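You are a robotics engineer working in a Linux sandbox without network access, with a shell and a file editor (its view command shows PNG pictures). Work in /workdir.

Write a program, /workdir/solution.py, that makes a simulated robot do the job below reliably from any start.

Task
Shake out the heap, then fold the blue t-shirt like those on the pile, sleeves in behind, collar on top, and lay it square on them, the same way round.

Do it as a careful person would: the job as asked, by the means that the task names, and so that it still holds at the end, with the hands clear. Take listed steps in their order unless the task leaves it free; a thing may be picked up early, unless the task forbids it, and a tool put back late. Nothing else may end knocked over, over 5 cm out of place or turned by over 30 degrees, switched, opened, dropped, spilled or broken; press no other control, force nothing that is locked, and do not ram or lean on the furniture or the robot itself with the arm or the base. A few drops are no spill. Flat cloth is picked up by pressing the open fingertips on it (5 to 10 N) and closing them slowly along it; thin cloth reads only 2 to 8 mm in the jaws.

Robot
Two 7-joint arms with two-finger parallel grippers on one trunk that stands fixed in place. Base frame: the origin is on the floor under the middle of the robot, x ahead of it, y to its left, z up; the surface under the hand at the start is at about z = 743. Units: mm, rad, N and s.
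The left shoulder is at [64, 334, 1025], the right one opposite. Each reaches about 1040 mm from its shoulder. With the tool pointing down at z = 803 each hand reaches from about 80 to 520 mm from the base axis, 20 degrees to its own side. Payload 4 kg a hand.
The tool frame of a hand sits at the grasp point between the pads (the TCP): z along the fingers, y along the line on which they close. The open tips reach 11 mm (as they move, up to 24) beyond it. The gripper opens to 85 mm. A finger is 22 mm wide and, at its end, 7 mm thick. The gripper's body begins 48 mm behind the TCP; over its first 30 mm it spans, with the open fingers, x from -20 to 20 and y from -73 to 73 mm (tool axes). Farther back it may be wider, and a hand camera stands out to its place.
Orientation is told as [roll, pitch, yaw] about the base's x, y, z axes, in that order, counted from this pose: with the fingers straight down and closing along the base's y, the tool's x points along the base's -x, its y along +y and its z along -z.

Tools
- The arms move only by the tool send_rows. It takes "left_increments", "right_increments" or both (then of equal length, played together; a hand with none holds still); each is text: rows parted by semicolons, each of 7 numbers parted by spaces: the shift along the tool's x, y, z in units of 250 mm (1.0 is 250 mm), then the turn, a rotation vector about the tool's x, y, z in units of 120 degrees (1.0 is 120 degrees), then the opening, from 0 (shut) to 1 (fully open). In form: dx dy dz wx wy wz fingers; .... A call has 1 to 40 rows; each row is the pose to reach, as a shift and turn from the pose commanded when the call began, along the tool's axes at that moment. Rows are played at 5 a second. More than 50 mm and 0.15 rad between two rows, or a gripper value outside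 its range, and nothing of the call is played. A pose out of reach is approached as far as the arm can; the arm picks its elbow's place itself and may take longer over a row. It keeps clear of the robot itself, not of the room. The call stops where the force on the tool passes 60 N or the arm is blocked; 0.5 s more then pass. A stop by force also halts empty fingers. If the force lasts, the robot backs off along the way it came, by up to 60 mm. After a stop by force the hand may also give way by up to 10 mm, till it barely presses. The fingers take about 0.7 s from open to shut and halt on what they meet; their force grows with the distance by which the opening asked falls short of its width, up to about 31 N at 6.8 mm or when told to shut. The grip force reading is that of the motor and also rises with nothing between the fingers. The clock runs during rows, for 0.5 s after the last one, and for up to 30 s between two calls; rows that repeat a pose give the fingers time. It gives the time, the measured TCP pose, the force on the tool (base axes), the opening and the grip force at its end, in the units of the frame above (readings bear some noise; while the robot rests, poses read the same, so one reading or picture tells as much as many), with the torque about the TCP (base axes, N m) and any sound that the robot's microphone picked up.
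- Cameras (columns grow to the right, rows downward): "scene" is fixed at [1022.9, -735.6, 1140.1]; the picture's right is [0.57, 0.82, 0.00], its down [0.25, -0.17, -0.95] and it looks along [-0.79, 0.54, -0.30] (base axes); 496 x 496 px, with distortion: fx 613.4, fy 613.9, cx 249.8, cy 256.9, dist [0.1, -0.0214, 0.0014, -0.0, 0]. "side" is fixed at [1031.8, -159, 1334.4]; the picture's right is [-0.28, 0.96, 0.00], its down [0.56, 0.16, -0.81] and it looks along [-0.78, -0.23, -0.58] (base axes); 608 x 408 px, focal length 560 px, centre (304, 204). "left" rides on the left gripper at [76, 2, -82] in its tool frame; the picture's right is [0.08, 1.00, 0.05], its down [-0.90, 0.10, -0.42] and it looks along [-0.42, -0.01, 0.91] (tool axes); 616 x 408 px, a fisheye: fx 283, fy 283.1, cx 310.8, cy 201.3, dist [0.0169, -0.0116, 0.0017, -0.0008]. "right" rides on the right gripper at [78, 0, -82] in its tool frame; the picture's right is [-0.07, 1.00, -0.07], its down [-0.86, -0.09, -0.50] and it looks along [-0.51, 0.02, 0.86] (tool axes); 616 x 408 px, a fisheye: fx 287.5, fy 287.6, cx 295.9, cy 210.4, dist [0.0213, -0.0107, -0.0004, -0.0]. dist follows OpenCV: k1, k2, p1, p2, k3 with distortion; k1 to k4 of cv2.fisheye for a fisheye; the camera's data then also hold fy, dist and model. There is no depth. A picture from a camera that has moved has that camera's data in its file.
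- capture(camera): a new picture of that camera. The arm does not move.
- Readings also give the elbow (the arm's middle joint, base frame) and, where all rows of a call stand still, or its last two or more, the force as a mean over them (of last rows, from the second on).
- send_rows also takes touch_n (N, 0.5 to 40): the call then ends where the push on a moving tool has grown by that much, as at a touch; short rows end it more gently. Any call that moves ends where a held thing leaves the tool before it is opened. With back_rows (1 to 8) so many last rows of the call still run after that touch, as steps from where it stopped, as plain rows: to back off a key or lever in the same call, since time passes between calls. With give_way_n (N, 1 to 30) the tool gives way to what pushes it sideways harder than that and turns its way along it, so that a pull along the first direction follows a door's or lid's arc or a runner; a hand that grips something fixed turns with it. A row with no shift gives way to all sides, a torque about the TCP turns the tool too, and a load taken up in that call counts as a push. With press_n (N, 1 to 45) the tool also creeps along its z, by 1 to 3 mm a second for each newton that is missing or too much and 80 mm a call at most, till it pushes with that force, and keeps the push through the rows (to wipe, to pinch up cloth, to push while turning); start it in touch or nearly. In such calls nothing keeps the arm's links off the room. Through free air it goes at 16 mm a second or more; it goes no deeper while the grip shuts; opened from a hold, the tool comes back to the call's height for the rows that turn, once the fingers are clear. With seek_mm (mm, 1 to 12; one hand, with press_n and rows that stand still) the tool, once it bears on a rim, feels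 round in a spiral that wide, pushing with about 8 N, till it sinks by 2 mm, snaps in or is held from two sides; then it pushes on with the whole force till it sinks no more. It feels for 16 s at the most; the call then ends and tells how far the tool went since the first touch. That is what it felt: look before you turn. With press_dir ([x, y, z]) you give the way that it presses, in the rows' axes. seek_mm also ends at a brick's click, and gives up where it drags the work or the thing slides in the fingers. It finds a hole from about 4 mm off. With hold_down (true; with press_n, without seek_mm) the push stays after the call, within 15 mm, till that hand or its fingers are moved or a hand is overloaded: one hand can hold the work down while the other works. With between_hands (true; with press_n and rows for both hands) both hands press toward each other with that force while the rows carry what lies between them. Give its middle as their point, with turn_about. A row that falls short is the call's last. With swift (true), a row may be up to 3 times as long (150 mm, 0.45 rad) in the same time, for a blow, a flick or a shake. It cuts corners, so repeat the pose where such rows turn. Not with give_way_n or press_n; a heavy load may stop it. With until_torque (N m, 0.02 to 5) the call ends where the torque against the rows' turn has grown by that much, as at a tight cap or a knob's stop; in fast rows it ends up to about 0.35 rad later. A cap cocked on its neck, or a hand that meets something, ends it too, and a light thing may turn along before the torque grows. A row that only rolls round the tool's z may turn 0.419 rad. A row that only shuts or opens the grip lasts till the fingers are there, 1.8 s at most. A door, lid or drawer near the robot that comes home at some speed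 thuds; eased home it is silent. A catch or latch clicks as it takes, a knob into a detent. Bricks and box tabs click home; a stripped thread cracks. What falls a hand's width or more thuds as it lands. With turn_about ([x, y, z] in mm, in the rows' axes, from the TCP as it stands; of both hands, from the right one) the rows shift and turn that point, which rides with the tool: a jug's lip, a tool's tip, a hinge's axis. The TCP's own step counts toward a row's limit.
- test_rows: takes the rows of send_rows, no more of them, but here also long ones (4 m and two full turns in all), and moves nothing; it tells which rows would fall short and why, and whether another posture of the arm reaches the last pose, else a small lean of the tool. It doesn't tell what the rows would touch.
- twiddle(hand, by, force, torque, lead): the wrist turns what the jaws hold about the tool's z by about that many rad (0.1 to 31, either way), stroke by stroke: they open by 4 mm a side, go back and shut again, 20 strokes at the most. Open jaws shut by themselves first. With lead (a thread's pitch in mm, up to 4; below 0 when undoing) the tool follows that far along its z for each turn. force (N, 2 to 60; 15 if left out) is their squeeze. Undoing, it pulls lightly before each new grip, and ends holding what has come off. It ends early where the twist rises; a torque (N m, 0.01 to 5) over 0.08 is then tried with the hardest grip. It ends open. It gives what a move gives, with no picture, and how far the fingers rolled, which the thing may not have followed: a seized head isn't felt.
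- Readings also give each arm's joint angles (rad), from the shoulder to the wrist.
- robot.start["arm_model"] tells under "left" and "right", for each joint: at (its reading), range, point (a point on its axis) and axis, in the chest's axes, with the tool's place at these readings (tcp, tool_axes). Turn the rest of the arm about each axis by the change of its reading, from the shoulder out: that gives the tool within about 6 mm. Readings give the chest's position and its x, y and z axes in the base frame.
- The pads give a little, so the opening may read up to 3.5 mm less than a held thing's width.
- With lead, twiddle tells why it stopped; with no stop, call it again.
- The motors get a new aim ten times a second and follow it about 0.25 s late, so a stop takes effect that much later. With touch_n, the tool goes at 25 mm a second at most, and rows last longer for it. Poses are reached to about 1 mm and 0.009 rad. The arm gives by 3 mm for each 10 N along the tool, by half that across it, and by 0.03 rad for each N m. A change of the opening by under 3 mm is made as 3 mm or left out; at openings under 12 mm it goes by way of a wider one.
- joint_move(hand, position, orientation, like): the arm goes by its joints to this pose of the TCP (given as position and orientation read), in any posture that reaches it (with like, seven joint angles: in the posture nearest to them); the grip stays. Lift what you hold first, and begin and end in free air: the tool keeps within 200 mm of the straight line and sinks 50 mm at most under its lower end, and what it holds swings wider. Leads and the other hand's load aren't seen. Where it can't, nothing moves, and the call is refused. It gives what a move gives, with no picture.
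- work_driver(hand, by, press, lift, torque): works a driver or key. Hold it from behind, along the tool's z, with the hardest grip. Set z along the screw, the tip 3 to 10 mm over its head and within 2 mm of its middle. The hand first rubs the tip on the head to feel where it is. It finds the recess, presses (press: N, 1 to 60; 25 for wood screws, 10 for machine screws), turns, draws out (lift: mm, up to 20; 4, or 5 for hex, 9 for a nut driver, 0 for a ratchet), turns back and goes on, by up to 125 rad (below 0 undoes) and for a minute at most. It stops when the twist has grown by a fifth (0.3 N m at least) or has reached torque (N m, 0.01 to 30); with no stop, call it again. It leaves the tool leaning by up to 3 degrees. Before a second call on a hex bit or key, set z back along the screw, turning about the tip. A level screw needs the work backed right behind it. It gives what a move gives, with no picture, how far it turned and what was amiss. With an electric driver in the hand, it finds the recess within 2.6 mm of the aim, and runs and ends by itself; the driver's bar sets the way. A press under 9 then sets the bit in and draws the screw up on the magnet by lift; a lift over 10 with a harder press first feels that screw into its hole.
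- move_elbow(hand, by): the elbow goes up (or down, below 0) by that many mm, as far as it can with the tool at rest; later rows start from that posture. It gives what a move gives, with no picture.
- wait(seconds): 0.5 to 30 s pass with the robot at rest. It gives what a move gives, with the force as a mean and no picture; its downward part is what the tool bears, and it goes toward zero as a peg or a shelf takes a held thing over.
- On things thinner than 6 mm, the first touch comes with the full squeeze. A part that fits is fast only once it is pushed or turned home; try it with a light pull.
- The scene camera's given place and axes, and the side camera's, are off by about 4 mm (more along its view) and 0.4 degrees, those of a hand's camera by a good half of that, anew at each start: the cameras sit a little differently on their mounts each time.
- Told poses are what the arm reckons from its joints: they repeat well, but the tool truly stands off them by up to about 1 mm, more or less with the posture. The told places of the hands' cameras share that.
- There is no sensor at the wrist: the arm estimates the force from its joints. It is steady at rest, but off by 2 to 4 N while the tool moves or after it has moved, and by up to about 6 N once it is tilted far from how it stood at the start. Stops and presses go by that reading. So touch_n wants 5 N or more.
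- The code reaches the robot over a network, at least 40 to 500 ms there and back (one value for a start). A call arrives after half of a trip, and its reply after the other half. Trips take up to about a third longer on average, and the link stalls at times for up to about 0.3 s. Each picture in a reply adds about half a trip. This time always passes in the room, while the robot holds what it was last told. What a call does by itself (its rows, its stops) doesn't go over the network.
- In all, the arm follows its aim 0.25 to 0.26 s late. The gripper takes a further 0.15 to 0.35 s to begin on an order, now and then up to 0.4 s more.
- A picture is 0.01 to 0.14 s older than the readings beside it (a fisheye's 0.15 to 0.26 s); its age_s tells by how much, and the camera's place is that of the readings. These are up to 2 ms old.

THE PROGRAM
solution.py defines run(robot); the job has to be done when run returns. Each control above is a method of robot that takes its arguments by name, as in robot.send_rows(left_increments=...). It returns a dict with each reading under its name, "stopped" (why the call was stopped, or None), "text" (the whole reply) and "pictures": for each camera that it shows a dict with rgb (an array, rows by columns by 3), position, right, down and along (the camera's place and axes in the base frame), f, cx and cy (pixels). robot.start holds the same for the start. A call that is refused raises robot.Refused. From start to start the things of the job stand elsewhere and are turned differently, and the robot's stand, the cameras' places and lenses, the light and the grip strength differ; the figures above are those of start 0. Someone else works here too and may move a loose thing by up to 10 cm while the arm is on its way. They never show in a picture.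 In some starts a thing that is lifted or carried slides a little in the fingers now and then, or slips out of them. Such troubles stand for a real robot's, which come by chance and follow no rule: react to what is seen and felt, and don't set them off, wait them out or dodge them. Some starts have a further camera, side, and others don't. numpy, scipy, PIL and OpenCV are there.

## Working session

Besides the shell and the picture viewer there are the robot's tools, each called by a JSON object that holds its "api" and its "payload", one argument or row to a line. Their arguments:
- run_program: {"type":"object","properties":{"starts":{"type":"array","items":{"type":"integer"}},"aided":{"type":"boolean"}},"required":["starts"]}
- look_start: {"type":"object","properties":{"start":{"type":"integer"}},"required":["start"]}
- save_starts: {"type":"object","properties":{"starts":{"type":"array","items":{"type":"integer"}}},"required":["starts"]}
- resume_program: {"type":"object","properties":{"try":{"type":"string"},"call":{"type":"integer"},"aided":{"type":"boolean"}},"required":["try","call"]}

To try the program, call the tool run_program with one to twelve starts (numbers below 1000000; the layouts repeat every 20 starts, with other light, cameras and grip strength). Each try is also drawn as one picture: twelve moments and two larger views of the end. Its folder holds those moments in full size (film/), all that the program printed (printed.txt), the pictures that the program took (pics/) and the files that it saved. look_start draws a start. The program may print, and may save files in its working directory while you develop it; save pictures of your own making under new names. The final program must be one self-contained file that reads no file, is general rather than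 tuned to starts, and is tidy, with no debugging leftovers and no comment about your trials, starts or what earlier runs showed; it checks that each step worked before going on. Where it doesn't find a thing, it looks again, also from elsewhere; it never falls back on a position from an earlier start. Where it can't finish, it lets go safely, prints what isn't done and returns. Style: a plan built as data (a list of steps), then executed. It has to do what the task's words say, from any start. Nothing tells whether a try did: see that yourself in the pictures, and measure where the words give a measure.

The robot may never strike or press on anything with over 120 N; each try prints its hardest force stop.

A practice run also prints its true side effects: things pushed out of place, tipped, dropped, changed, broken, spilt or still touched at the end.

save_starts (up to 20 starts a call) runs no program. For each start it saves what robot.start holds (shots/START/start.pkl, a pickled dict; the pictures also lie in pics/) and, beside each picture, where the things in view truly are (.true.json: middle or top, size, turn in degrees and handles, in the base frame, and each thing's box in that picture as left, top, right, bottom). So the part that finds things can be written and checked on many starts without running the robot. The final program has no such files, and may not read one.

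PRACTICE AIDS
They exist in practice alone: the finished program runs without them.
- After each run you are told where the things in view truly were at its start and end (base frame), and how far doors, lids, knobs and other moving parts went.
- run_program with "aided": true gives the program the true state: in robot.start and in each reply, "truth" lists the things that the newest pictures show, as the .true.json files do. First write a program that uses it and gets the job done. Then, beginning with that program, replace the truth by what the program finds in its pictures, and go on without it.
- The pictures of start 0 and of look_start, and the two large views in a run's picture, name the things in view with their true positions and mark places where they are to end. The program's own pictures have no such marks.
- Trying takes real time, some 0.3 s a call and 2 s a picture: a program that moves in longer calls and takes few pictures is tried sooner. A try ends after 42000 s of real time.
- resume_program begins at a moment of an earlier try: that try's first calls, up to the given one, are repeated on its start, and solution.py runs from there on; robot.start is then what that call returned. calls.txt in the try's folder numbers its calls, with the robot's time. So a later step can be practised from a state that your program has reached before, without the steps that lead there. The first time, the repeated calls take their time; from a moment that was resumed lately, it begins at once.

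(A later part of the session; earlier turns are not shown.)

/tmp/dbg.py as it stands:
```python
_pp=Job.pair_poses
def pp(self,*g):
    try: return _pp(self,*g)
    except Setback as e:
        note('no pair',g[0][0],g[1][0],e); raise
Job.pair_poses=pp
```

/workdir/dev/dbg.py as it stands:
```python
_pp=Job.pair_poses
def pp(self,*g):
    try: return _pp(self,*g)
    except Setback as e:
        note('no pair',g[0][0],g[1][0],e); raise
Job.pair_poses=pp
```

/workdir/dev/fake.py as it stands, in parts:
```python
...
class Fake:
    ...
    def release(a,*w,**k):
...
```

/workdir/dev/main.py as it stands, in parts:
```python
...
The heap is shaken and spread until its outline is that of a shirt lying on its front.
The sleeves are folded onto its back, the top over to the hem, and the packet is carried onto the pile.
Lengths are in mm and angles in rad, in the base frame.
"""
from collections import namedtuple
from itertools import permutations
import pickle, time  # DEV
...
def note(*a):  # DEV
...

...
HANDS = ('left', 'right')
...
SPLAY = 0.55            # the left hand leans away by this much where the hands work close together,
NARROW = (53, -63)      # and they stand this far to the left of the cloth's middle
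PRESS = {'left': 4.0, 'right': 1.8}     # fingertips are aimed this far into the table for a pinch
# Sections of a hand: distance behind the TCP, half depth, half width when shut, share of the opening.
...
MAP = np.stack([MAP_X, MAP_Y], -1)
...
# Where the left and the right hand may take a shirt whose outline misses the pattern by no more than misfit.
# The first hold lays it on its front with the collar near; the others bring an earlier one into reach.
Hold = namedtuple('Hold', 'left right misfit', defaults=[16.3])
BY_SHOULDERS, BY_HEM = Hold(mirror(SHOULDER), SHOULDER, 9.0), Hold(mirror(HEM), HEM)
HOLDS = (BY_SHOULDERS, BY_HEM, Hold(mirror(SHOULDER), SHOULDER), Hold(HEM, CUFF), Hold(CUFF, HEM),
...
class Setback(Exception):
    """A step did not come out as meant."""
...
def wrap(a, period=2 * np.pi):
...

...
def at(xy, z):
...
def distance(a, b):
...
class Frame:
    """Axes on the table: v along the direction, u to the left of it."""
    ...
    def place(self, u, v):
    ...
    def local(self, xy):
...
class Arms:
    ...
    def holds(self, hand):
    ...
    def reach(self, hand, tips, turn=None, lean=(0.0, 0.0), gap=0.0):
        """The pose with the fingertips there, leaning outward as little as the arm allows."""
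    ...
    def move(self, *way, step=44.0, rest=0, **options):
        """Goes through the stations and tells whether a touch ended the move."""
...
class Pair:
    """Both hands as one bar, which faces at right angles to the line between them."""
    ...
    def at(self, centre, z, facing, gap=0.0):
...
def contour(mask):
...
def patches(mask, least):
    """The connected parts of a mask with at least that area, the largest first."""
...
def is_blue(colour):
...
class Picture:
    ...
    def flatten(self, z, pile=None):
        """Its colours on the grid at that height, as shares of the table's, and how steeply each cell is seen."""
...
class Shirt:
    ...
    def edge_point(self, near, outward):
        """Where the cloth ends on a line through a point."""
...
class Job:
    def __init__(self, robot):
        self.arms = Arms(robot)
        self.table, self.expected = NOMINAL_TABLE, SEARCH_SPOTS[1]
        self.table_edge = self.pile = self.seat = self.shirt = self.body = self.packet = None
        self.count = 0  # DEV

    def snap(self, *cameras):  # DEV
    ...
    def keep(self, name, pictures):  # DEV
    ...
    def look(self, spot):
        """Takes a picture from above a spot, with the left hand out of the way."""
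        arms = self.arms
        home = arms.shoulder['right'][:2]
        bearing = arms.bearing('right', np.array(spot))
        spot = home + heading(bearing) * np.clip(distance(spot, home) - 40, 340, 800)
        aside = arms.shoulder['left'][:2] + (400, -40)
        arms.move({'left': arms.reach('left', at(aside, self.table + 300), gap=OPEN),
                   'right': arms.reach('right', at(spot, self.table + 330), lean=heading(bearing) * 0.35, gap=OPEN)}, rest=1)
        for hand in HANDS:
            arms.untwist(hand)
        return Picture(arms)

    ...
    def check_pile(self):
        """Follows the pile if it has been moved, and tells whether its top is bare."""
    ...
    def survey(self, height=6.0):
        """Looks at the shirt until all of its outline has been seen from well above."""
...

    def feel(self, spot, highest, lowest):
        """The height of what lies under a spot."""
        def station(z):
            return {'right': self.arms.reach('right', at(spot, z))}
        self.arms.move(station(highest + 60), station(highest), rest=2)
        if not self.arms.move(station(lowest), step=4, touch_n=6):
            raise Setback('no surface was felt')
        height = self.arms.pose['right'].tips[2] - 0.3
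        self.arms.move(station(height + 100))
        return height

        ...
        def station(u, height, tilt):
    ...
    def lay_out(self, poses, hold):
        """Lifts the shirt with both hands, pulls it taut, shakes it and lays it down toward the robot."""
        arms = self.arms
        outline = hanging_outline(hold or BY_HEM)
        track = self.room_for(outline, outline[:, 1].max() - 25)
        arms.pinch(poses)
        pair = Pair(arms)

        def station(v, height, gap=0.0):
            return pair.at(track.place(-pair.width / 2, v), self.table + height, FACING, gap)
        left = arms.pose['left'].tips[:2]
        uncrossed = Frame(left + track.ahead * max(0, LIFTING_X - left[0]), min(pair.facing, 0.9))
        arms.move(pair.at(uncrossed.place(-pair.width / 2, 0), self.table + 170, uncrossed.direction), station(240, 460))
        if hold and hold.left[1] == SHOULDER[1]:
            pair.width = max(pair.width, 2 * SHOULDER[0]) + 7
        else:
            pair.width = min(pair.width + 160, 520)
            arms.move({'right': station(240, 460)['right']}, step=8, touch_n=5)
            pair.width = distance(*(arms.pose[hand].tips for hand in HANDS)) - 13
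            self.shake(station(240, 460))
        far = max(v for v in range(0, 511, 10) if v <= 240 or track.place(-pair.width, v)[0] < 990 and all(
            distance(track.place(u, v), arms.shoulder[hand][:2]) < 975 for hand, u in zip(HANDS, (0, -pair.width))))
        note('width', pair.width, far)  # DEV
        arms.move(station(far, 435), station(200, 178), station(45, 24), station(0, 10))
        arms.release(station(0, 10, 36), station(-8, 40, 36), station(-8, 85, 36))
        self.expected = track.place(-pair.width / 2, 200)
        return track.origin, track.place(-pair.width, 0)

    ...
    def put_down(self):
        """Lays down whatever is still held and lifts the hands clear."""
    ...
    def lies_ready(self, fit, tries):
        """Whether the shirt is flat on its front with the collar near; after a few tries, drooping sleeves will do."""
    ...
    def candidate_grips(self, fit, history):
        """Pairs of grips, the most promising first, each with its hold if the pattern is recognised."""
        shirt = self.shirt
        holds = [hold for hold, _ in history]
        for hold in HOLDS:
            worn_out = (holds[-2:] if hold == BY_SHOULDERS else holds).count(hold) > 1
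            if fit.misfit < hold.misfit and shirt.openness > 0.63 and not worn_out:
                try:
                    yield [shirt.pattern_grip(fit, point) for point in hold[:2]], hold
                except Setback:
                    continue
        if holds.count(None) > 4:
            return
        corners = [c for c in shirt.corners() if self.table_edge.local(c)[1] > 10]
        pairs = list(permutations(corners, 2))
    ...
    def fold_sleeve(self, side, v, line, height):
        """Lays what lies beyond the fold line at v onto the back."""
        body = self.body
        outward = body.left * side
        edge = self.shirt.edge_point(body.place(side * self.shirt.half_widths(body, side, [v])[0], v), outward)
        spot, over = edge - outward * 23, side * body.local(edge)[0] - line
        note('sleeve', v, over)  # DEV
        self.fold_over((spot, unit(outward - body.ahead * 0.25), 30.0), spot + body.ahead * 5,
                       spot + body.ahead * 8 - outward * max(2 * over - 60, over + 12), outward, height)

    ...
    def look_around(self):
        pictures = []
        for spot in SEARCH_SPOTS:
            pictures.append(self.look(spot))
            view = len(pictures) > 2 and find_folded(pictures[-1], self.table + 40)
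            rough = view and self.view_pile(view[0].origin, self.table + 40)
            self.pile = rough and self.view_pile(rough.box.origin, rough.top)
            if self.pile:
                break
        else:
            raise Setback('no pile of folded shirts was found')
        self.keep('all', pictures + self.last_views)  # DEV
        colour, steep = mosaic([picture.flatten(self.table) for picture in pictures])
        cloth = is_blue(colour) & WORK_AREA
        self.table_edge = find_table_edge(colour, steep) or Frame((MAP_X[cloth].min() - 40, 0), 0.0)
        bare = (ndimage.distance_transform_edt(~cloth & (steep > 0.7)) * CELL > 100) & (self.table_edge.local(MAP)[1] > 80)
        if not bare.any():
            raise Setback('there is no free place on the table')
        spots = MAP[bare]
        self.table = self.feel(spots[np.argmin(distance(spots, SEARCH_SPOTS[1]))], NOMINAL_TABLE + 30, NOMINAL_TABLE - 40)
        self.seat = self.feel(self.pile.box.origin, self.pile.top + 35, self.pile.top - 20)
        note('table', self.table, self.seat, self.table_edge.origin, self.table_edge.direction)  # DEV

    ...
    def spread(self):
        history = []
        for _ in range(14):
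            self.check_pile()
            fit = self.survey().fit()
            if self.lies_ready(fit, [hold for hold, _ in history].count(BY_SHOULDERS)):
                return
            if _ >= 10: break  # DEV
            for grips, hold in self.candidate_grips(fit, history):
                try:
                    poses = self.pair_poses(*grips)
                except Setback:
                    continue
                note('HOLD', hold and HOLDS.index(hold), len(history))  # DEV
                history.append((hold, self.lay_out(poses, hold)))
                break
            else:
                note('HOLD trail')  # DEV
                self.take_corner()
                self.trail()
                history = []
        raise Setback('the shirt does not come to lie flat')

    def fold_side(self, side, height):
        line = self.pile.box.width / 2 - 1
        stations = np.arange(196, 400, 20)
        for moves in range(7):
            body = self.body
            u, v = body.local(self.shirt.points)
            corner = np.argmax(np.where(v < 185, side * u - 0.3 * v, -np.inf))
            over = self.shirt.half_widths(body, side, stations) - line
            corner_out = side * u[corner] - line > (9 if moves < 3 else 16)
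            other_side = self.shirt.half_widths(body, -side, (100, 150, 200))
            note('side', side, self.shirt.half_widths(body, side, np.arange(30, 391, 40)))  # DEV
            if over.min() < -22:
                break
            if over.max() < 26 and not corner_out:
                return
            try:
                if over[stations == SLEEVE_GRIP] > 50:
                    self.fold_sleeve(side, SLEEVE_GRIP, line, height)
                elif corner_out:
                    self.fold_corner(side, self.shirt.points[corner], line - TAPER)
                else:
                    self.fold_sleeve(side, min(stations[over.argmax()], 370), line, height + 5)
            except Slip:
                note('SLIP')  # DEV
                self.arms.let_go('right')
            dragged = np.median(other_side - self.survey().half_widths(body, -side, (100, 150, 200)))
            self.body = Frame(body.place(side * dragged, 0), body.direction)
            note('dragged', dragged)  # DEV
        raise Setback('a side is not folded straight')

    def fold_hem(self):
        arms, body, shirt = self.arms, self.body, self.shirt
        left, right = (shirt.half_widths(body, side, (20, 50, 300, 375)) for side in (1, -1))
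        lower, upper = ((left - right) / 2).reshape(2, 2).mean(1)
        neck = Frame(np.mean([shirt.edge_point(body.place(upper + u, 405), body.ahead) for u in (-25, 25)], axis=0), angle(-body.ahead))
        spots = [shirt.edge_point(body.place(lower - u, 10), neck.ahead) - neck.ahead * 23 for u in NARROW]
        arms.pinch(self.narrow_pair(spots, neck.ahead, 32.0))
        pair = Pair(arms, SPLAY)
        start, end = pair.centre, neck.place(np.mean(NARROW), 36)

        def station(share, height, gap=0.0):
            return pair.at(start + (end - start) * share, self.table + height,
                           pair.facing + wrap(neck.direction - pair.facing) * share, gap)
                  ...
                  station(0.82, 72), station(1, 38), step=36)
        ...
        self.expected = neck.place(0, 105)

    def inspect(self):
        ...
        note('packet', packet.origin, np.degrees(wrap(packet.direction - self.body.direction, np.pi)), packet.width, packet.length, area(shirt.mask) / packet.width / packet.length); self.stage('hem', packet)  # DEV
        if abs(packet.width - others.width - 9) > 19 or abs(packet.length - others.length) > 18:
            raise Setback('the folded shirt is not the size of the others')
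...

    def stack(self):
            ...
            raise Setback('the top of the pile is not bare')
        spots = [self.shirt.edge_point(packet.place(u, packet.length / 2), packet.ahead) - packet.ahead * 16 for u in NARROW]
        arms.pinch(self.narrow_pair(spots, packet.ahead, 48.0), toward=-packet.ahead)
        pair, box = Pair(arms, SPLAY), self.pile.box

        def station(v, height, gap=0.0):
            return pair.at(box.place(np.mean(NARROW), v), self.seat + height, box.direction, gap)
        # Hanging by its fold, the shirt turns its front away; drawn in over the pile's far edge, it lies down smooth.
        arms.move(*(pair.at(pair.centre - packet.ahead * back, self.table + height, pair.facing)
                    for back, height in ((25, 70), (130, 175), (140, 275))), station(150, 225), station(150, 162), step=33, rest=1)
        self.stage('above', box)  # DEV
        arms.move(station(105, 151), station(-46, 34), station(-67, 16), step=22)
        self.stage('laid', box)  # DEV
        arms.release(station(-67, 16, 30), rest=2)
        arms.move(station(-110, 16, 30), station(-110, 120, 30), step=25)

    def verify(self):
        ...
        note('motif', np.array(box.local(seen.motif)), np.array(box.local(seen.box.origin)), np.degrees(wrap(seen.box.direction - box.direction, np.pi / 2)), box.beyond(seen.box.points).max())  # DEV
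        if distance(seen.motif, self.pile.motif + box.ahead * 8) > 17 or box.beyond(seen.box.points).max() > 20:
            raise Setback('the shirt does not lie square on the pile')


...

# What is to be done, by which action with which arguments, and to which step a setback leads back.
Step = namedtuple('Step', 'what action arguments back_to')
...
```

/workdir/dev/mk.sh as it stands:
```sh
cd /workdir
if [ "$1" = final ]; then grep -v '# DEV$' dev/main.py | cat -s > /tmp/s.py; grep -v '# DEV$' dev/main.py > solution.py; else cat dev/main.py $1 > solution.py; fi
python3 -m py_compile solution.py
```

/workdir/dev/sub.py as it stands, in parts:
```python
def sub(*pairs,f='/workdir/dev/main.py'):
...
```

```bash
cd /workdir/dev; cat sub.py; python3 - <<'EOF'
from sub import sub
sub('''The sleeves are folded onto its back, the top over to the hem, and the packet is carried onto the pile.
''','''The sleeves are folded onto its back and the hem up to the collar; held by that fold, it is turned over
onto the pile. Each step is checked in a picture, and one that went wrong leads back to an earlier one.
''',
'from itertools import permutations','from itertools import permutations, takewhile',
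'''PRESS = {''','''TAUT = 1.8              # the pull, in N, of cloth stretched between the hands
PRESS = {''',
'''        aside = arms.shoulder['left'][:2] + (400, -40)
        arms.move({'left': arms.reach('left', at(aside,''','''        aside = np.maximum(arms.shoulder['left'][:2] + (400, -40), (0, spot[1] + 240))
        arms.move({'left': arms.reach('left', at(aside,''',
'''uncrossed.direction), station(240, 460))
''','''uncrossed.direction), station(240, 460), rest=2)
''',
'''            pair.width = min(pair.width + 160, 520)
            arms.move({'right': station(240, 460)['right']}, step=8, touch_n=5)
            pair.width = distance(*(arms.pose[hand].tips for hand in HANDS)) - 13
''','''            # The left hand rests, so that it feels the first light pull.
            slack, pull, widest = np.array(arms.reading['left_force'][:2]), 0.0, min(pair.width + 150, 500)
            while pull < TAUT and pair.width < widest:
                pair.width += 16 if pull < TAUT / 4 else 7
                arms.move({'right': station(240, 460)['right']})
                pull = (slack - arms.reading['left_force'][:2]) @ track.left
                note('pull', pair.width, pull, arms.reading['left_force'], arms.reading['left_grasp_force'])  # DEV
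''',
'''            worn_out = (holds[-2:] if hold == BY_SHOULDERS else holds).count(hold) > 1
            if fit.misfit < hold.misfit and shirt.openness > 0.63 and not worn_out:''',
'''            uses = len(list(takewhile(lambda used: used == hold, holds[::-1]))) if hold == BY_SHOULDERS else holds.count(hold)
            if fit.misfit < hold.misfit * 0.84 ** uses and shirt.openness > 0.63:''',
'''# The first hold lays it on its front with the collar near; the others bring an earlier one into reach.
''','''# The first hold lays it on its front with the collar near; the others bring an earlier one into reach.
# A hold that was used before is used again only on a better fit.
''',
'''        history = []
        for _ in range(14):
            self.check_pile()
            fit = self.survey().fit()
            if self.lies_ready(fit, [hold for hold, _ in history].count(BY_SHOULDERS)):
                return
            if _ >= 10: break  # DEV
''','''        history, turned_over = [], False
        for _ in range(16):
            self.check_pile()
            fit = self.survey().fit()
            # Turning the shirt over rolls its collar, which one more laying puts right.
            if self.lies_ready(fit, [hold for hold, _ in history].count(BY_SHOULDERS)) and not turned_over:
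                return
            turned_over = self.shirt.face_up
''',
'spot + body.ahead * 8 - outward','spot + body.ahead * 26 - outward',
'''line > (9 if moves < 3 else 16)''','''line > 20''',
'for moves in range(7):','for _ in range(7):',
'neck.place(np.mean(NARROW), 36)','neck.place(np.mean(NARROW), 48)',
'''abs(packet.width - others.width - 9) > 19 or abs(packet.length - others.length) > 18''',
'''abs(packet.width - others.width - 7) > 17 or abs(packet.length - others.length - 6) > 15''',
'''        spots = [self.shirt.edge_point(packet.place(u, packet.length / 2), packet.ahead) - packet.ahead * 16 for u in NARROW]
''','''        # The leaning left hand gathers more cloth, so it starts nearer to the fold.
        spots = [self.shirt.edge_point(packet.place(u, packet.length / 2), packet.ahead) - packet.ahead * inset
                 for u, inset in zip(NARROW, (14, 18))]
''',
'''            return pair.at(box.place(np.mean(NARROW), v), self.seat + height, box.direction, gap)''',
'''            return pair.at(track.place(0, v), self.seat + height, track.direction, gap)''',
'''        pair, box = Pair(arms, SPLAY), self.pile.box
''','''        pair, box = Pair(arms, SPLAY), self.pile.box
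        track = Frame(box.place(np.mean(NARROW), 32 - box.length / 2), box.direction - 0.02)
''',
'station(150, 225), station(150, 162)','station(226, 230), station(226, 167)',
'station(105, 151), station(-46, 34), station(-67, 16), step=22','station(181, 156), station(21, 34), station(0, 16), step=22',
'station(-67, 16, 30), rest=2','station(0, 16, 30), rest=2',
'station(-110, 16, 30), station(-110, 120, 30)','station(-43, 16, 30), station(-43, 120, 30)',
'''    def feel(self, spot''','''    def overhang(self):
        """How far cloth reaches beyond the top face of the pile, with each edge seen from straight above."""
        box, beyond = self.pile.box, []
        pictures = []  # DEV
        for side in (1, -1):
            picture = self.look(box.place(side * (box.width / 2 + 15), side * (box.length / 2 + 15)))
            pictures.append(picture)  # DEV
            for cloth in patches(is_blue(picture.flatten(self.seat)[0]) & (box.beyond(MAP) < 100), 3000)[:1]:
                u, v = box.local(contour(cloth))
                beyond += [max(side * u) - box.width / 2, max(side * v) - box.length / 2]
        note('overhang', np.array(beyond)); self.keep('rim', pictures)  # DEV
        return max(beyond, default=np.inf)

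    def feel(self, spot''',
'''        if distance(seen.motif, self.pile.motif + box.ahead * 8) > 17 or box.beyond(seen.box.points).max() > 20:
            raise Setback('the shirt does not lie square on the pile')
''','''        leeway = min(2 * (self.stackings - 1), 6)
        aside, ahead = box.local(seen.motif)[0], (seen.motif - self.pile.motif) @ box.ahead
        if self.overhang() > 18 + leeway:
            raise Setback('the shirt sticks out over the pile')
        if abs(aside) > 15 + leeway or not -10 < ahead < 40 or abs(wrap(seen.box.direction - box.direction, np.pi / 2)) > 0.12:
            raise Setback('the shirt does not lie square on the pile')
''',
'''        arms.release(station(0, 16, 30), rest=2)
''','''        arms.release(station(0, 16, 30), rest=2)
        self.stackings += 1
''',
'''        self.count = 0  # DEV''','''        self.stackings = 0
        self.count = 0  # DEV''',
'''        note('table', self.table,''','''        self.overhang()  # DEV
        note('table', self.table,''',
)
s=open('main.py').read()
i=s.index('# What is to be done, by which action')
s=s[:i]+'''# What is to be done, by which action with which arguments, to which step a setback leads back,
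# and until what time on the robot's clock, in s, going back is worth it.
Step = namedtuple('Step', 'what action arguments back_to until', defaults=[3600])
PLAN = [
    Step('find the pile and the table', Job.look_around, (), 0, 300),
    Step('shake out the heap', Job.shake_out, (), 1),
    Step('spread the shirt on its front', Job.spread, (), 2),
    Step('fold in the first sleeve', Job.fold_side, (-1, 17), 2),
    Step('fold in the second sleeve', Job.fold_side, (1, 25), 2),
    Step('fold the hem up to the collar', Job.fold_hem, (), 1),
    Step('see that it is folded like the others', Job.inspect, (), 1),
    Step('lay it on the pile, collar on top', Job.stack, (), 1),
    Step('see that it lies square and flat', Job.verify, (), 1, 2400),
]
MOST_SETBACKS = 40
PLAN = [step._replace(until=min(step.until, 750 if step.until == 2400 else 1200)) for step in PLAN]  # DEV


def run(robot):
    job = Job(robot)
    index = setbacks = 0
    while index < len(PLAN):
        step = PLAN[index]
        note('STEP', step.what)  # DEV
        try:
            step.action(job, *step.arguments)
            index += 1
        except (Setback, robot.Refused) as trouble:
            print(f'Could not {step.what}: {trouble}.')
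            note('SETBACK', trouble); job.snap('scene', 'side')  # DEV
            for _ in range(3):
                try:
                    job.put_down()
                    break
                except (Setback, robot.Refused) as more:
                    print(f'While letting go: {more}.')
            setbacks += 1
            if setbacks >= MOST_SETBACKS or job.arms.reading['clock'] > step.until:
                print('Not done: ' + '; '.join(rest.what for rest in PLAN[index:]) + '.')
                return
            index = step.back_to
    print('The shirt lies folded on the pile.')
'''
open('main.py','w').write(s)
EOF
cd ..; sh dev/mk.sh dev/dbg.py; time python3 dev/fake.py 11 4 8; grep -E 'overhang|motif|packet' /tmp/fk/*/log.txt | tail -12; grep -E '^(pile|STEP)' runs/023_start98/log.txt
```

```text
def sub(*pairs,f='/workdir/dev/main.py'):
    s=open(f).read()
    for a,b in zip(pairs[::2],pairs[1::2]):
        assert s.count(a)==1,(s.count(a),a)
        s=s.replace(a,b)
    open(f,'w').write(s)
11 The shirt lies folded on the pile.
4 The shirt lies folded on the pile.
8 The shirt lies folded on the pile.
/tmp/fk/6/log.txt:packet [  0.3 322. ] 0.15 189.01 217.64 [ -0.2 427.8]
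/tmp/fk/6/log.txt:motif 0.09 -40.32 -3.31 [0. 0.] 0.00
/tmp/fk/6/log.txt:motif 0.09 -3.21 -3.31 [0. 0.] -0.00
/tmp/fk/7/log.txt:packet [ 524.2 -360.9] 0.20 179.23 209.73 0.96
/tmp/fk/7/log.txt:motif [-0.  -4.7] [-0.1  0. ] -0.11 -0.08
/tmp/fk/8/log.txt:overhang [ 0.  -0.2  0.2  0.1]
/tmp/fk/8/log.txt:packet [ 458.  -537.2] 0.06 178.28 208.75 0.97
/tmp/fk/8/log.txt:motif [-0.  -4.9] [0.1 0.2] -0.03 0.16
/tmp/fk/8/log.txt:overhang [-0.9 -0.8 -0.3 -0.4]
/tmp/fk/9/log.txt:packet [ -0.3 321.8] -0.03 188.07 216.65 [ -0.3 427.3]
/tmp/fk/9/log.txt:motif -0.02 -39.93 -3.21 [0.  0.1] -0.02
/tmp/fk/9/log.txt:motif -0.07 -3.53 -3.21 [0.  0.1] 0.05
STEP find the pile and the table
pile [486.8 -39.4] 18.83 177.02 214.85 780.52 [  2.  -20.6]
pile [486.9 -39. ] 18.44 178.45 215.04 780.00 [  1.4 -20.7]
STEP shake out the heap
pile [486.8 -38.7] 18.44 177.84 215.04 780.26 [  1.1 -20.7]
STEP spread the shirt on its front
pile [487.3 -39.8] 19.32 177.79 216.42 778.67 [  2.5 -20.7]
pile [486.6 -39.2] 18.50 177.16 214.37 780.82 [  1.5 -20.4]
pile [486.7 -39.8] 18.84 177.56 214.25 780.13 [  2.2 -20.4]
pile [486.5 -38.8] 18.44 177.85 215.67 779.55 [  1.4 -20.5]
pile [487.  -39.1] 18.49 177.19 215.08 779.83 [  1.5 -20.7]
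STEP fold in the first sleeve
STEP fold in the second sleeve
STEP fold the hem up to the collar
STEP turn the shirt over onto the pile
pile [487.7 -40.3] 19.98 177.25 217.12 779.52 [  3.4 -21.3]
STEP smooth it and see that it lies square
pile [521.5 -51.7] 20.14 206.88 253.31 813.35 [10.1 40.9]
pile [486.4 -39.6] 26.35 202.08 248.59 811.12 [ 7.5 21.4]
pile [483.2 -40.3] 27.17 203.81 246.43 808.88 [ 4.9 17.5]
real	0m37.681s
user	0m35.634s
sys	0m2.193s
```

{"api": "run_program", "payload": {
  "starts": [106,111,121,124,125,128,129,130,132,136,137,138],
  "aided": true
}}

```text
start 106: the program ran to its end; ended at 564 s after 271 calls; force stops 0; side effects: none; picture: runs/036_start106/film.png
truly, at the start (base frame, mm): blue t-shirt middle [561.0, -424.0, 765.0], its own corners (two of the hem, then the upper outer ends) [[623.0, -402.0, 739.0], [549.0, -348.0, 739.0], [509.0, -343.0, 738.0], [645.0, -465.0, 738.0]], the middle of its top edge [468.0, -464.0, 739.0], 20% lying open; folded blue t-shirt middle [556.0, -69.0, 776.0], turned -103.0 degrees; folded blue t-shirt middle [563.0, -74.0, 755.0], turned -105.0 degrees; pile board middle [561.0, -67.0, 741.0], turned -104.0 degrees
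truly, at the end (base frame, mm): blue t-shirt middle [554.0, -54.0, 800.0], its own corners (two of the hem, then the upper outer ends) [[654.0, -52.0, 800.0], [635.0, -135.0, 799.0], [621.0, -54.0, 801.0], [544.0, -23.0, 803.0]], the middle of its top edge [651.0, -87.0, 795.0], 27% lying open; folded blue t-shirt middle [556.0, -69.0, 776.0], turned -103.0 degrees; folded blue t-shirt middle [563.0, -74.0, 755.0], turned -105.0 degrees; pile board middle [561.0, -67.0, 741.0], turned -104.0 degrees
The shirt lies folded on the pile.

start 111: the program ran to its end; ended at 1078 s after 589 calls; force stops 0; side effects: none; picture: runs/036_start111/film.png
truly, at the start (base frame, mm): blue t-shirt middle [538.0, -435.0, 767.0], its own corners (two of the hem, then the upper outer ends) [[473.0, -428.0, 741.0], [516.0, -509.0, 741.0], [550.0, -530.0, 740.0], [481.0, -361.0, 740.0]], the middle of its top edge [640.0, -439.0, 741.0], 20% lying open; folded blue t-shirt middle [568.0, -150.0, 778.0], turned -97.0 degrees; folded blue t-shirt middle [576.0, -153.0, 757.0], turned -99.0 degrees; pile board middle [573.0, -148.0, 743.0], turned -98.0 degrees
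truly, at the end (base frame, mm): blue t-shirt middle [554.0, -151.0, 800.0], its own corners (two of the hem, then the upper outer ends) [[664.0, -47.0, 781.0], [643.0, -180.0, 801.0], [592.0, -218.0, 801.0], [595.0, -187.0, 811.0]], the middle of its top edge [656.0, -168.0, 791.0], 29% lying open
Could not spread the shirt on its front: the fingers missed the cloth.
Could not spread the shirt on its front: the shirt is not in the fingers.
Could not see that it lies square and flat: the shirt sticks out over the pile.
Not done: see that it lies square and flat.

start 121: the program ran to its end; ended at 494 s after 252 calls; force stops 0; side effects: none; picture: runs/036_start121/film.png
truly, at the start (base frame, mm): blue t-shirt middle [537.0, -413.0, 763.0], its own corners (two of the hem, then the upper outer ends) [[504.0, -471.0, 737.0], [596.0, -463.0, 737.0], [629.0, -439.0, 736.0], [446.0, -437.0, 736.0]], the middle of its top edge [580.0, -321.0, 737.0], 20% lying open; folded blue t-shirt middle [578.0, -69.0, 774.0], turned -60.0 degrees; folded blue t-shirt middle [583.0, -68.0, 753.0], turned -62.0 degrees; pile board middle [580.0, -65.0, 739.0], turned -61.0 degrees
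truly, at the end (base frame, mm): blue t-shirt middle [560.0, -76.0, 799.0], its own corners (two of the hem, then the upper outer ends) [[628.0, 17.0, 790.0], [641.0, -57.0, 800.0], [586.0, -83.0, 795.0], [564.0, -49.0, 810.0]], the middle of its top edge [652.0, -25.0, 786.0], 27% lying open; folded blue t-shirt middle [578.0, -69.0, 774.0], turned -60.0 degrees; folded blue t-shirt middle [583.0, -68.0, 753.0], turned -62.0 degrees; pile board middle [580.0, -65.0, 739.0], turned -61.0 degrees
The shirt lies folded on the pile.

start 124: the program ran to its end; ended at 698 s after 368 calls; force stops 0; side effects: none; picture: runs/036_start124/film.png
truly, at the start (base frame, mm): blue t-shirt middle [545.0, -377.0, 758.0], its own corners (two of the hem, then the upper outer ends) [[564.0, -315.0, 732.0], [476.0, -342.0, 732.0], [449.0, -372.0, 732.0], [628.0, -335.0, 732.0]], the middle of its top edge [522.0, -477.0, 732.0], 20% lying open; folded blue t-shirt middle [541.0, -91.0, 770.0], turned -94.0 degrees; folded blue t-shirt middle [549.0, -93.0, 749.0], turned -95.0 degrees; pile board middle [545.0, -89.0, 735.0], turned -95.0 degrees
truly, at the end (base frame, mm): blue t-shirt middle [539.0, -82.0, 792.0], its own corners (two of the hem, then the upper outer ends) [[626.0, -35.0, 785.0], [615.0, -106.0, 788.0], [597.0, -56.0, 790.0], [604.0, -30.0, 795.0]], the middle of its top edge [655.0, -96.0, 781.0], 29% lying open; folded blue t-shirt middle [541.0, -91.0, 770.0], turned -94.0 degrees; folded blue t-shirt middle [549.0, -93.0, 749.0], turned -95.0 degrees; pile board middle [545.0, -89.0, 735.0], turned -95.0 degrees
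The shirt lies folded on the pile.

start 125: the program ran to its end; ended at 811 s after 432 calls; force stops 0; side effects: none; picture: runs/036_start125/film.png
truly, at the start (base frame, mm): blue t-shirt middle [576.0, -355.0, 760.0], its own corners (two of the hem, then the upper outer ends) [[580.0, -289.0, 734.0], [501.0, -336.0, 734.0], [481.0, -371.0, 733.0], [647.0, -295.0, 733.0]], the middle of its top edge [576.0, -457.0, 734.0], 20% lying open; folded blue t-shirt middle [536.0, -59.0, 771.0], turned -62.0 degrees; folded blue t-shirt middle [542.0, -57.0, 750.0], turned -64.0 degrees; pile board middle [538.0, -54.0, 736.0], turned -63.0 degrees
truly, at the end (base frame, mm): blue t-shirt middle [534.0, -59.0, 795.0], its own corners (two of the hem, then the upper outer ends) [[585.0, 28.0, 788.0], [617.0, -61.0, 791.0], [558.0, -87.0, 799.0], [550.0, 24.0, 802.0]], the middle of its top edge [629.0, -7.0, 783.0], 29% lying open; folded blue t-shirt middle [536.0, -59.0, 771.0], turned -62.0 degrees; folded blue t-shirt middle [542.0, -57.0, 750.0], turned -64.0 degrees; pile board middle [538.0, -54.0, 736.0], turned -63.0 degrees
The shirt lies folded on the pile.

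start 128: the program ran to its end; ended at 1301 s after 673 calls; force stops 0; side effects: none; picture: runs/036_start128/film.png
truly, at the start (base frame, mm): blue t-shirt middle [525.0, -437.0, 768.0], its own corners (two of the hem, then the upper outer ends) [[518.0, -502.0, 742.0], [599.0, -459.0, 742.0], [620.0, -425.0, 742.0], [451.0, -494.0, 742.0]], the middle of its top edge [529.0, -335.0, 742.0], 20% lying open; folded blue t-shirt middle [573.0, -104.0, 780.0], turned -76.0 degrees; folded blue t-shirt middle [581.0, -97.0, 759.0], turned -78.0 degrees; pile board middle [576.0, -100.0, 745.0], turned -77.0 degrees
truly, at the end (base frame, mm): blue t-shirt middle [571.0, -104.0, 804.0], its own corners (two of the hem, then the upper outer ends) [[621.0, -8.0, 792.0], [634.0, -116.0, 802.0], [595.0, -125.0, 811.0], [628.0, -92.0, 799.0]], the middle of its top edge [684.0, -91.0, 792.0], 31% lying open
Could not see that it lies square and flat: the shirt sticks out over the pile.
Could not spread the shirt on its front: the shirt is not in the fingers.
Could not see that it lies square and flat: the shirt sticks out over the pile.
Not done: see that it lies square and flat.

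start 129: the program ran to its end; ended at 1632 s after 832 calls; force stops 0; side effects: none; picture: runs/036_start129/film.png
truly, at the start (base frame, mm): blue t-shirt middle [550.0, -344.0, 771.0], its own corners (two of the hem, then the upper outer ends) [[501.0, -300.0, 745.0], [489.0, -391.0, 745.0], [504.0, -429.0, 744.0], [546.0, -251.0, 744.0]], the middle of its top edge [630.0, -407.0, 745.0], 20% lying open; folded blue t-shirt middle [576.0, -37.0, 782.0], turned -85.0 degrees; folded blue t-shirt middle [585.0, -33.0, 761.0], turned -87.0 degrees; pile board middle [579.0, -34.0, 747.0], turned -86.0 degrees
truly, at the end (base frame, mm): blue t-shirt middle [570.0, -25.0, 805.0], its own corners (two of the hem, then the upper outer ends) [[654.0, 49.0, 794.0], [652.0, -39.0, 802.0], [616.0, -28.0, 807.0], [594.0, 44.0, 817.0]], the middle of its top edge [686.0, -12.0, 794.0], 29% lying open; folded blue t-shirt middle [576.0, -37.0, 782.0], turned -85.0 degrees
Could not see that it lies square and flat: the shirt sticks out over the pile.
Could not spread the shirt on its front: the fingers missed the cloth.
Could not see that it is folded like the others: the folded shirt is not the size of the others.
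Could not see that it lies square and flat: the shirt sticks out over the pile.
Not done: see that it lies square and flat.

start 130: the program ran to its end; ended at 950 s after 536 calls; force stops 0; side effects: none; picture: runs/036_start130/film.png
truly, at the start (base frame, mm): blue t-shirt middle [516.0, -454.0, 777.0], its own corners (two of the hem, then the upper outer ends) [[516.0, -519.0, 751.0], [592.0, -468.0, 751.0], [610.0, -431.0, 751.0], [449.0, -519.0, 751.0]], the middle of its top edge [509.0, -352.0, 751.0], 20% lying open; folded blue t-shirt middle [478.0, -99.0, 789.0], turned -97.0 degrees; folded blue t-shirt middle [485.0, -101.0, 767.0], turned -99.0 degrees; pile board middle [482.0, -97.0, 753.0], turned -98.0 degrees
truly, at the end (base frame, mm): blue t-shirt middle [462.0, -95.0, 812.0], its own corners (two of the hem, then the upper outer ends) [[572.0, -42.0, 805.0], [546.0, -125.0, 814.0], [479.0, -141.0, 815.0], [500.0, -77.0, 804.0]], the middle of its top edge [560.0, -116.0, 812.0], 26% lying open; folded blue t-shirt middle [478.0, -99.0, 789.0], turned -97.0 degrees; folded blue t-shirt middle [485.0, -101.0, 767.0], turned -99.0 degrees; pile board middle [482.0, -97.0, 753.0], turned -98.0 degrees
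Could not see that it lies square and flat: the shirt sticks out over the pile.
The shirt lies folded on the pile.

start 132: the program ran to its end; ended at 912 s after 484 calls; force stops 0; side effects: none; picture: runs/036_start132/film.png
truly, at the start (base frame, mm): blue t-shirt middle [606.0, -329.0, 759.0], its own corners (two of the hem, then the upper outer ends) [[625.0, -392.0, 733.0], [683.0, -320.0, 733.0], [689.0, -280.0, 732.0], [561.0, -411.0, 732.0]], the middle of its top edge [570.0, -234.0, 733.0], 20% lying open; folded blue t-shirt middle [557.0, 18.0, 771.0], turned -76.0 degrees; folded blue t-shirt middle [565.0, 28.0, 749.0], turned -77.0 degrees; pile board middle [560.0, 22.0, 735.0], turned -76.0 degrees
truly, at the end (base frame, mm): blue t-shirt middle [541.0, 23.0, 796.0], its own corners (two of the hem, then the upper outer ends) [[616.0, 95.0, 790.0], [637.0, -8.0, 790.0], [576.0, 5.0, 812.0], [567.0, -2.0, 813.0]], the middle of its top edge [644.0, 66.0, 786.0], 27% lying open; folded blue t-shirt middle [557.0, 18.0, 771.0], turned -76.0 degrees; folded blue t-shirt middle [565.0, 28.0, 749.0], turned -77.0 degrees; pile board middle [560.0, 22.0, 735.0], turned -76.0 degrees
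Could not see that it lies square and flat: the shirt sticks out over the pile.
The shirt lies folded on the pile.

start 136: the program ran to its end; ended at 800 s after 411 calls; force stops 0; side effects: none; picture: runs/036_start136/film.png
truly, at the start (base frame, mm): blue t-shirt middle [602.0, -362.0, 768.0], its own corners (two of the hem, then the upper outer ends) [[598.0, -427.0, 742.0], [677.0, -379.0, 742.0], [696.0, -344.0, 741.0], [532.0, -423.0, 741.0]], the middle of its top edge [600.0, -260.0, 742.0], 20% lying open; folded blue t-shirt middle [549.0, -31.0, 780.0], turned -116.0 degrees; folded blue t-shirt middle [554.0, -28.0, 758.0], turned -117.0 degrees; pile board middle [554.0, -30.0, 744.0], turned -116.0 degrees
truly, at the end (base frame, mm): blue t-shirt middle [536.0, -28.0, 804.0], its own corners (two of the hem, then the upper outer ends) [[621.0, -30.0, 802.0], [567.0, -140.0, 797.0], [585.0, -34.0, 801.0], [556.0, -80.0, 816.0]], the middle of its top edge [638.0, -70.0, 791.0], 30% lying open; folded blue t-shirt middle [549.0, -30.0, 780.0], turned -116.0 degrees; folded blue t-shirt middle [554.0, -28.0, 758.0], turned -117.0 degrees
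Could not see that it lies square and flat: the shirt sticks out over the pile.
Not done: see that it lies square and flat.

start 137: the program ran to its end; ended at 798 s after 447 calls; force stops 0; side effects: none; picture: runs/036_start137/film.png
truly, at the start (base frame, mm): blue t-shirt middle [591.0, -354.0, 761.0], its own corners (two of the hem, then the upper outer ends) [[526.0, -363.0, 735.0], [588.0, -431.0, 735.0], [627.0, -444.0, 735.0], [518.0, -297.0, 735.0]], the middle of its top edge [691.0, -333.0, 735.0], 20% lying open; folded blue t-shirt middle [509.0, -52.0, 773.0], turned -94.0 degrees; folded blue t-shirt middle [517.0, -56.0, 751.0], turned -96.0 degrees; pile board middle [513.0, -50.0, 737.0], turned -95.0 degrees
truly, at the end (base frame, mm): blue t-shirt middle [500.0, -48.0, 796.0], its own corners (two of the hem, then the upper outer ends) [[590.0, 12.0, 786.0], [585.0, -82.0, 791.0], [545.0, -5.0, 791.0], [537.0, -55.0, 798.0]], the middle of its top edge [608.0, -78.0, 785.0], 29% lying open; folded blue t-shirt middle [509.0, -52.0, 773.0], turned -94.0 degrees
Could not see that it lies square and flat: the shirt sticks out over the pile.
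Could not see that it lies square and flat: the shirt sticks out over the pile.
Not done: see that it lies square and flat.

start 138: the program ran to its end; ended at 455 s after 241 calls; force stops 0; side effects: none; picture: runs/036_start138/film.png
truly, at the start (base frame, mm): blue t-shirt middle [573.0, -351.0, 768.0], its own corners (two of the hem, then the upper outer ends) [[617.0, -303.0, 742.0], [526.0, -290.0, 742.0], [489.0, -305.0, 741.0], [666.0, -349.0, 741.0]], the middle of its top edge [510.0, -431.0, 742.0], 20% lying open; folded blue t-shirt middle [488.0, -42.0, 779.0], turned -72.0 degrees; folded blue t-shirt middle [495.0, -33.0, 758.0], turned -73.0 degrees; pile board middle [491.0, -38.0, 744.0], turned -72.0 degrees
truly, at the end (base frame, mm): blue t-shirt middle [476.0, -43.0, 804.0], its own corners (two of the hem, then the upper outer ends) [[548.0, 42.0, 796.0], [564.0, -46.0, 801.0], [503.0, -77.0, 799.0], [498.0, -4.0, 805.0]], the middle of its top edge [572.0, -13.0, 791.0], 28% lying open; folded blue t-shirt middle [488.0, -42.0, 779.0], turned -72.0 degrees; folded blue t-shirt middle [495.0, -33.0, 758.0], turned -73.0 degrees; pile board middle [491.0, -38.0, 744.0], turned -72.0 degrees
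The shirt lies folded on the pile.
```

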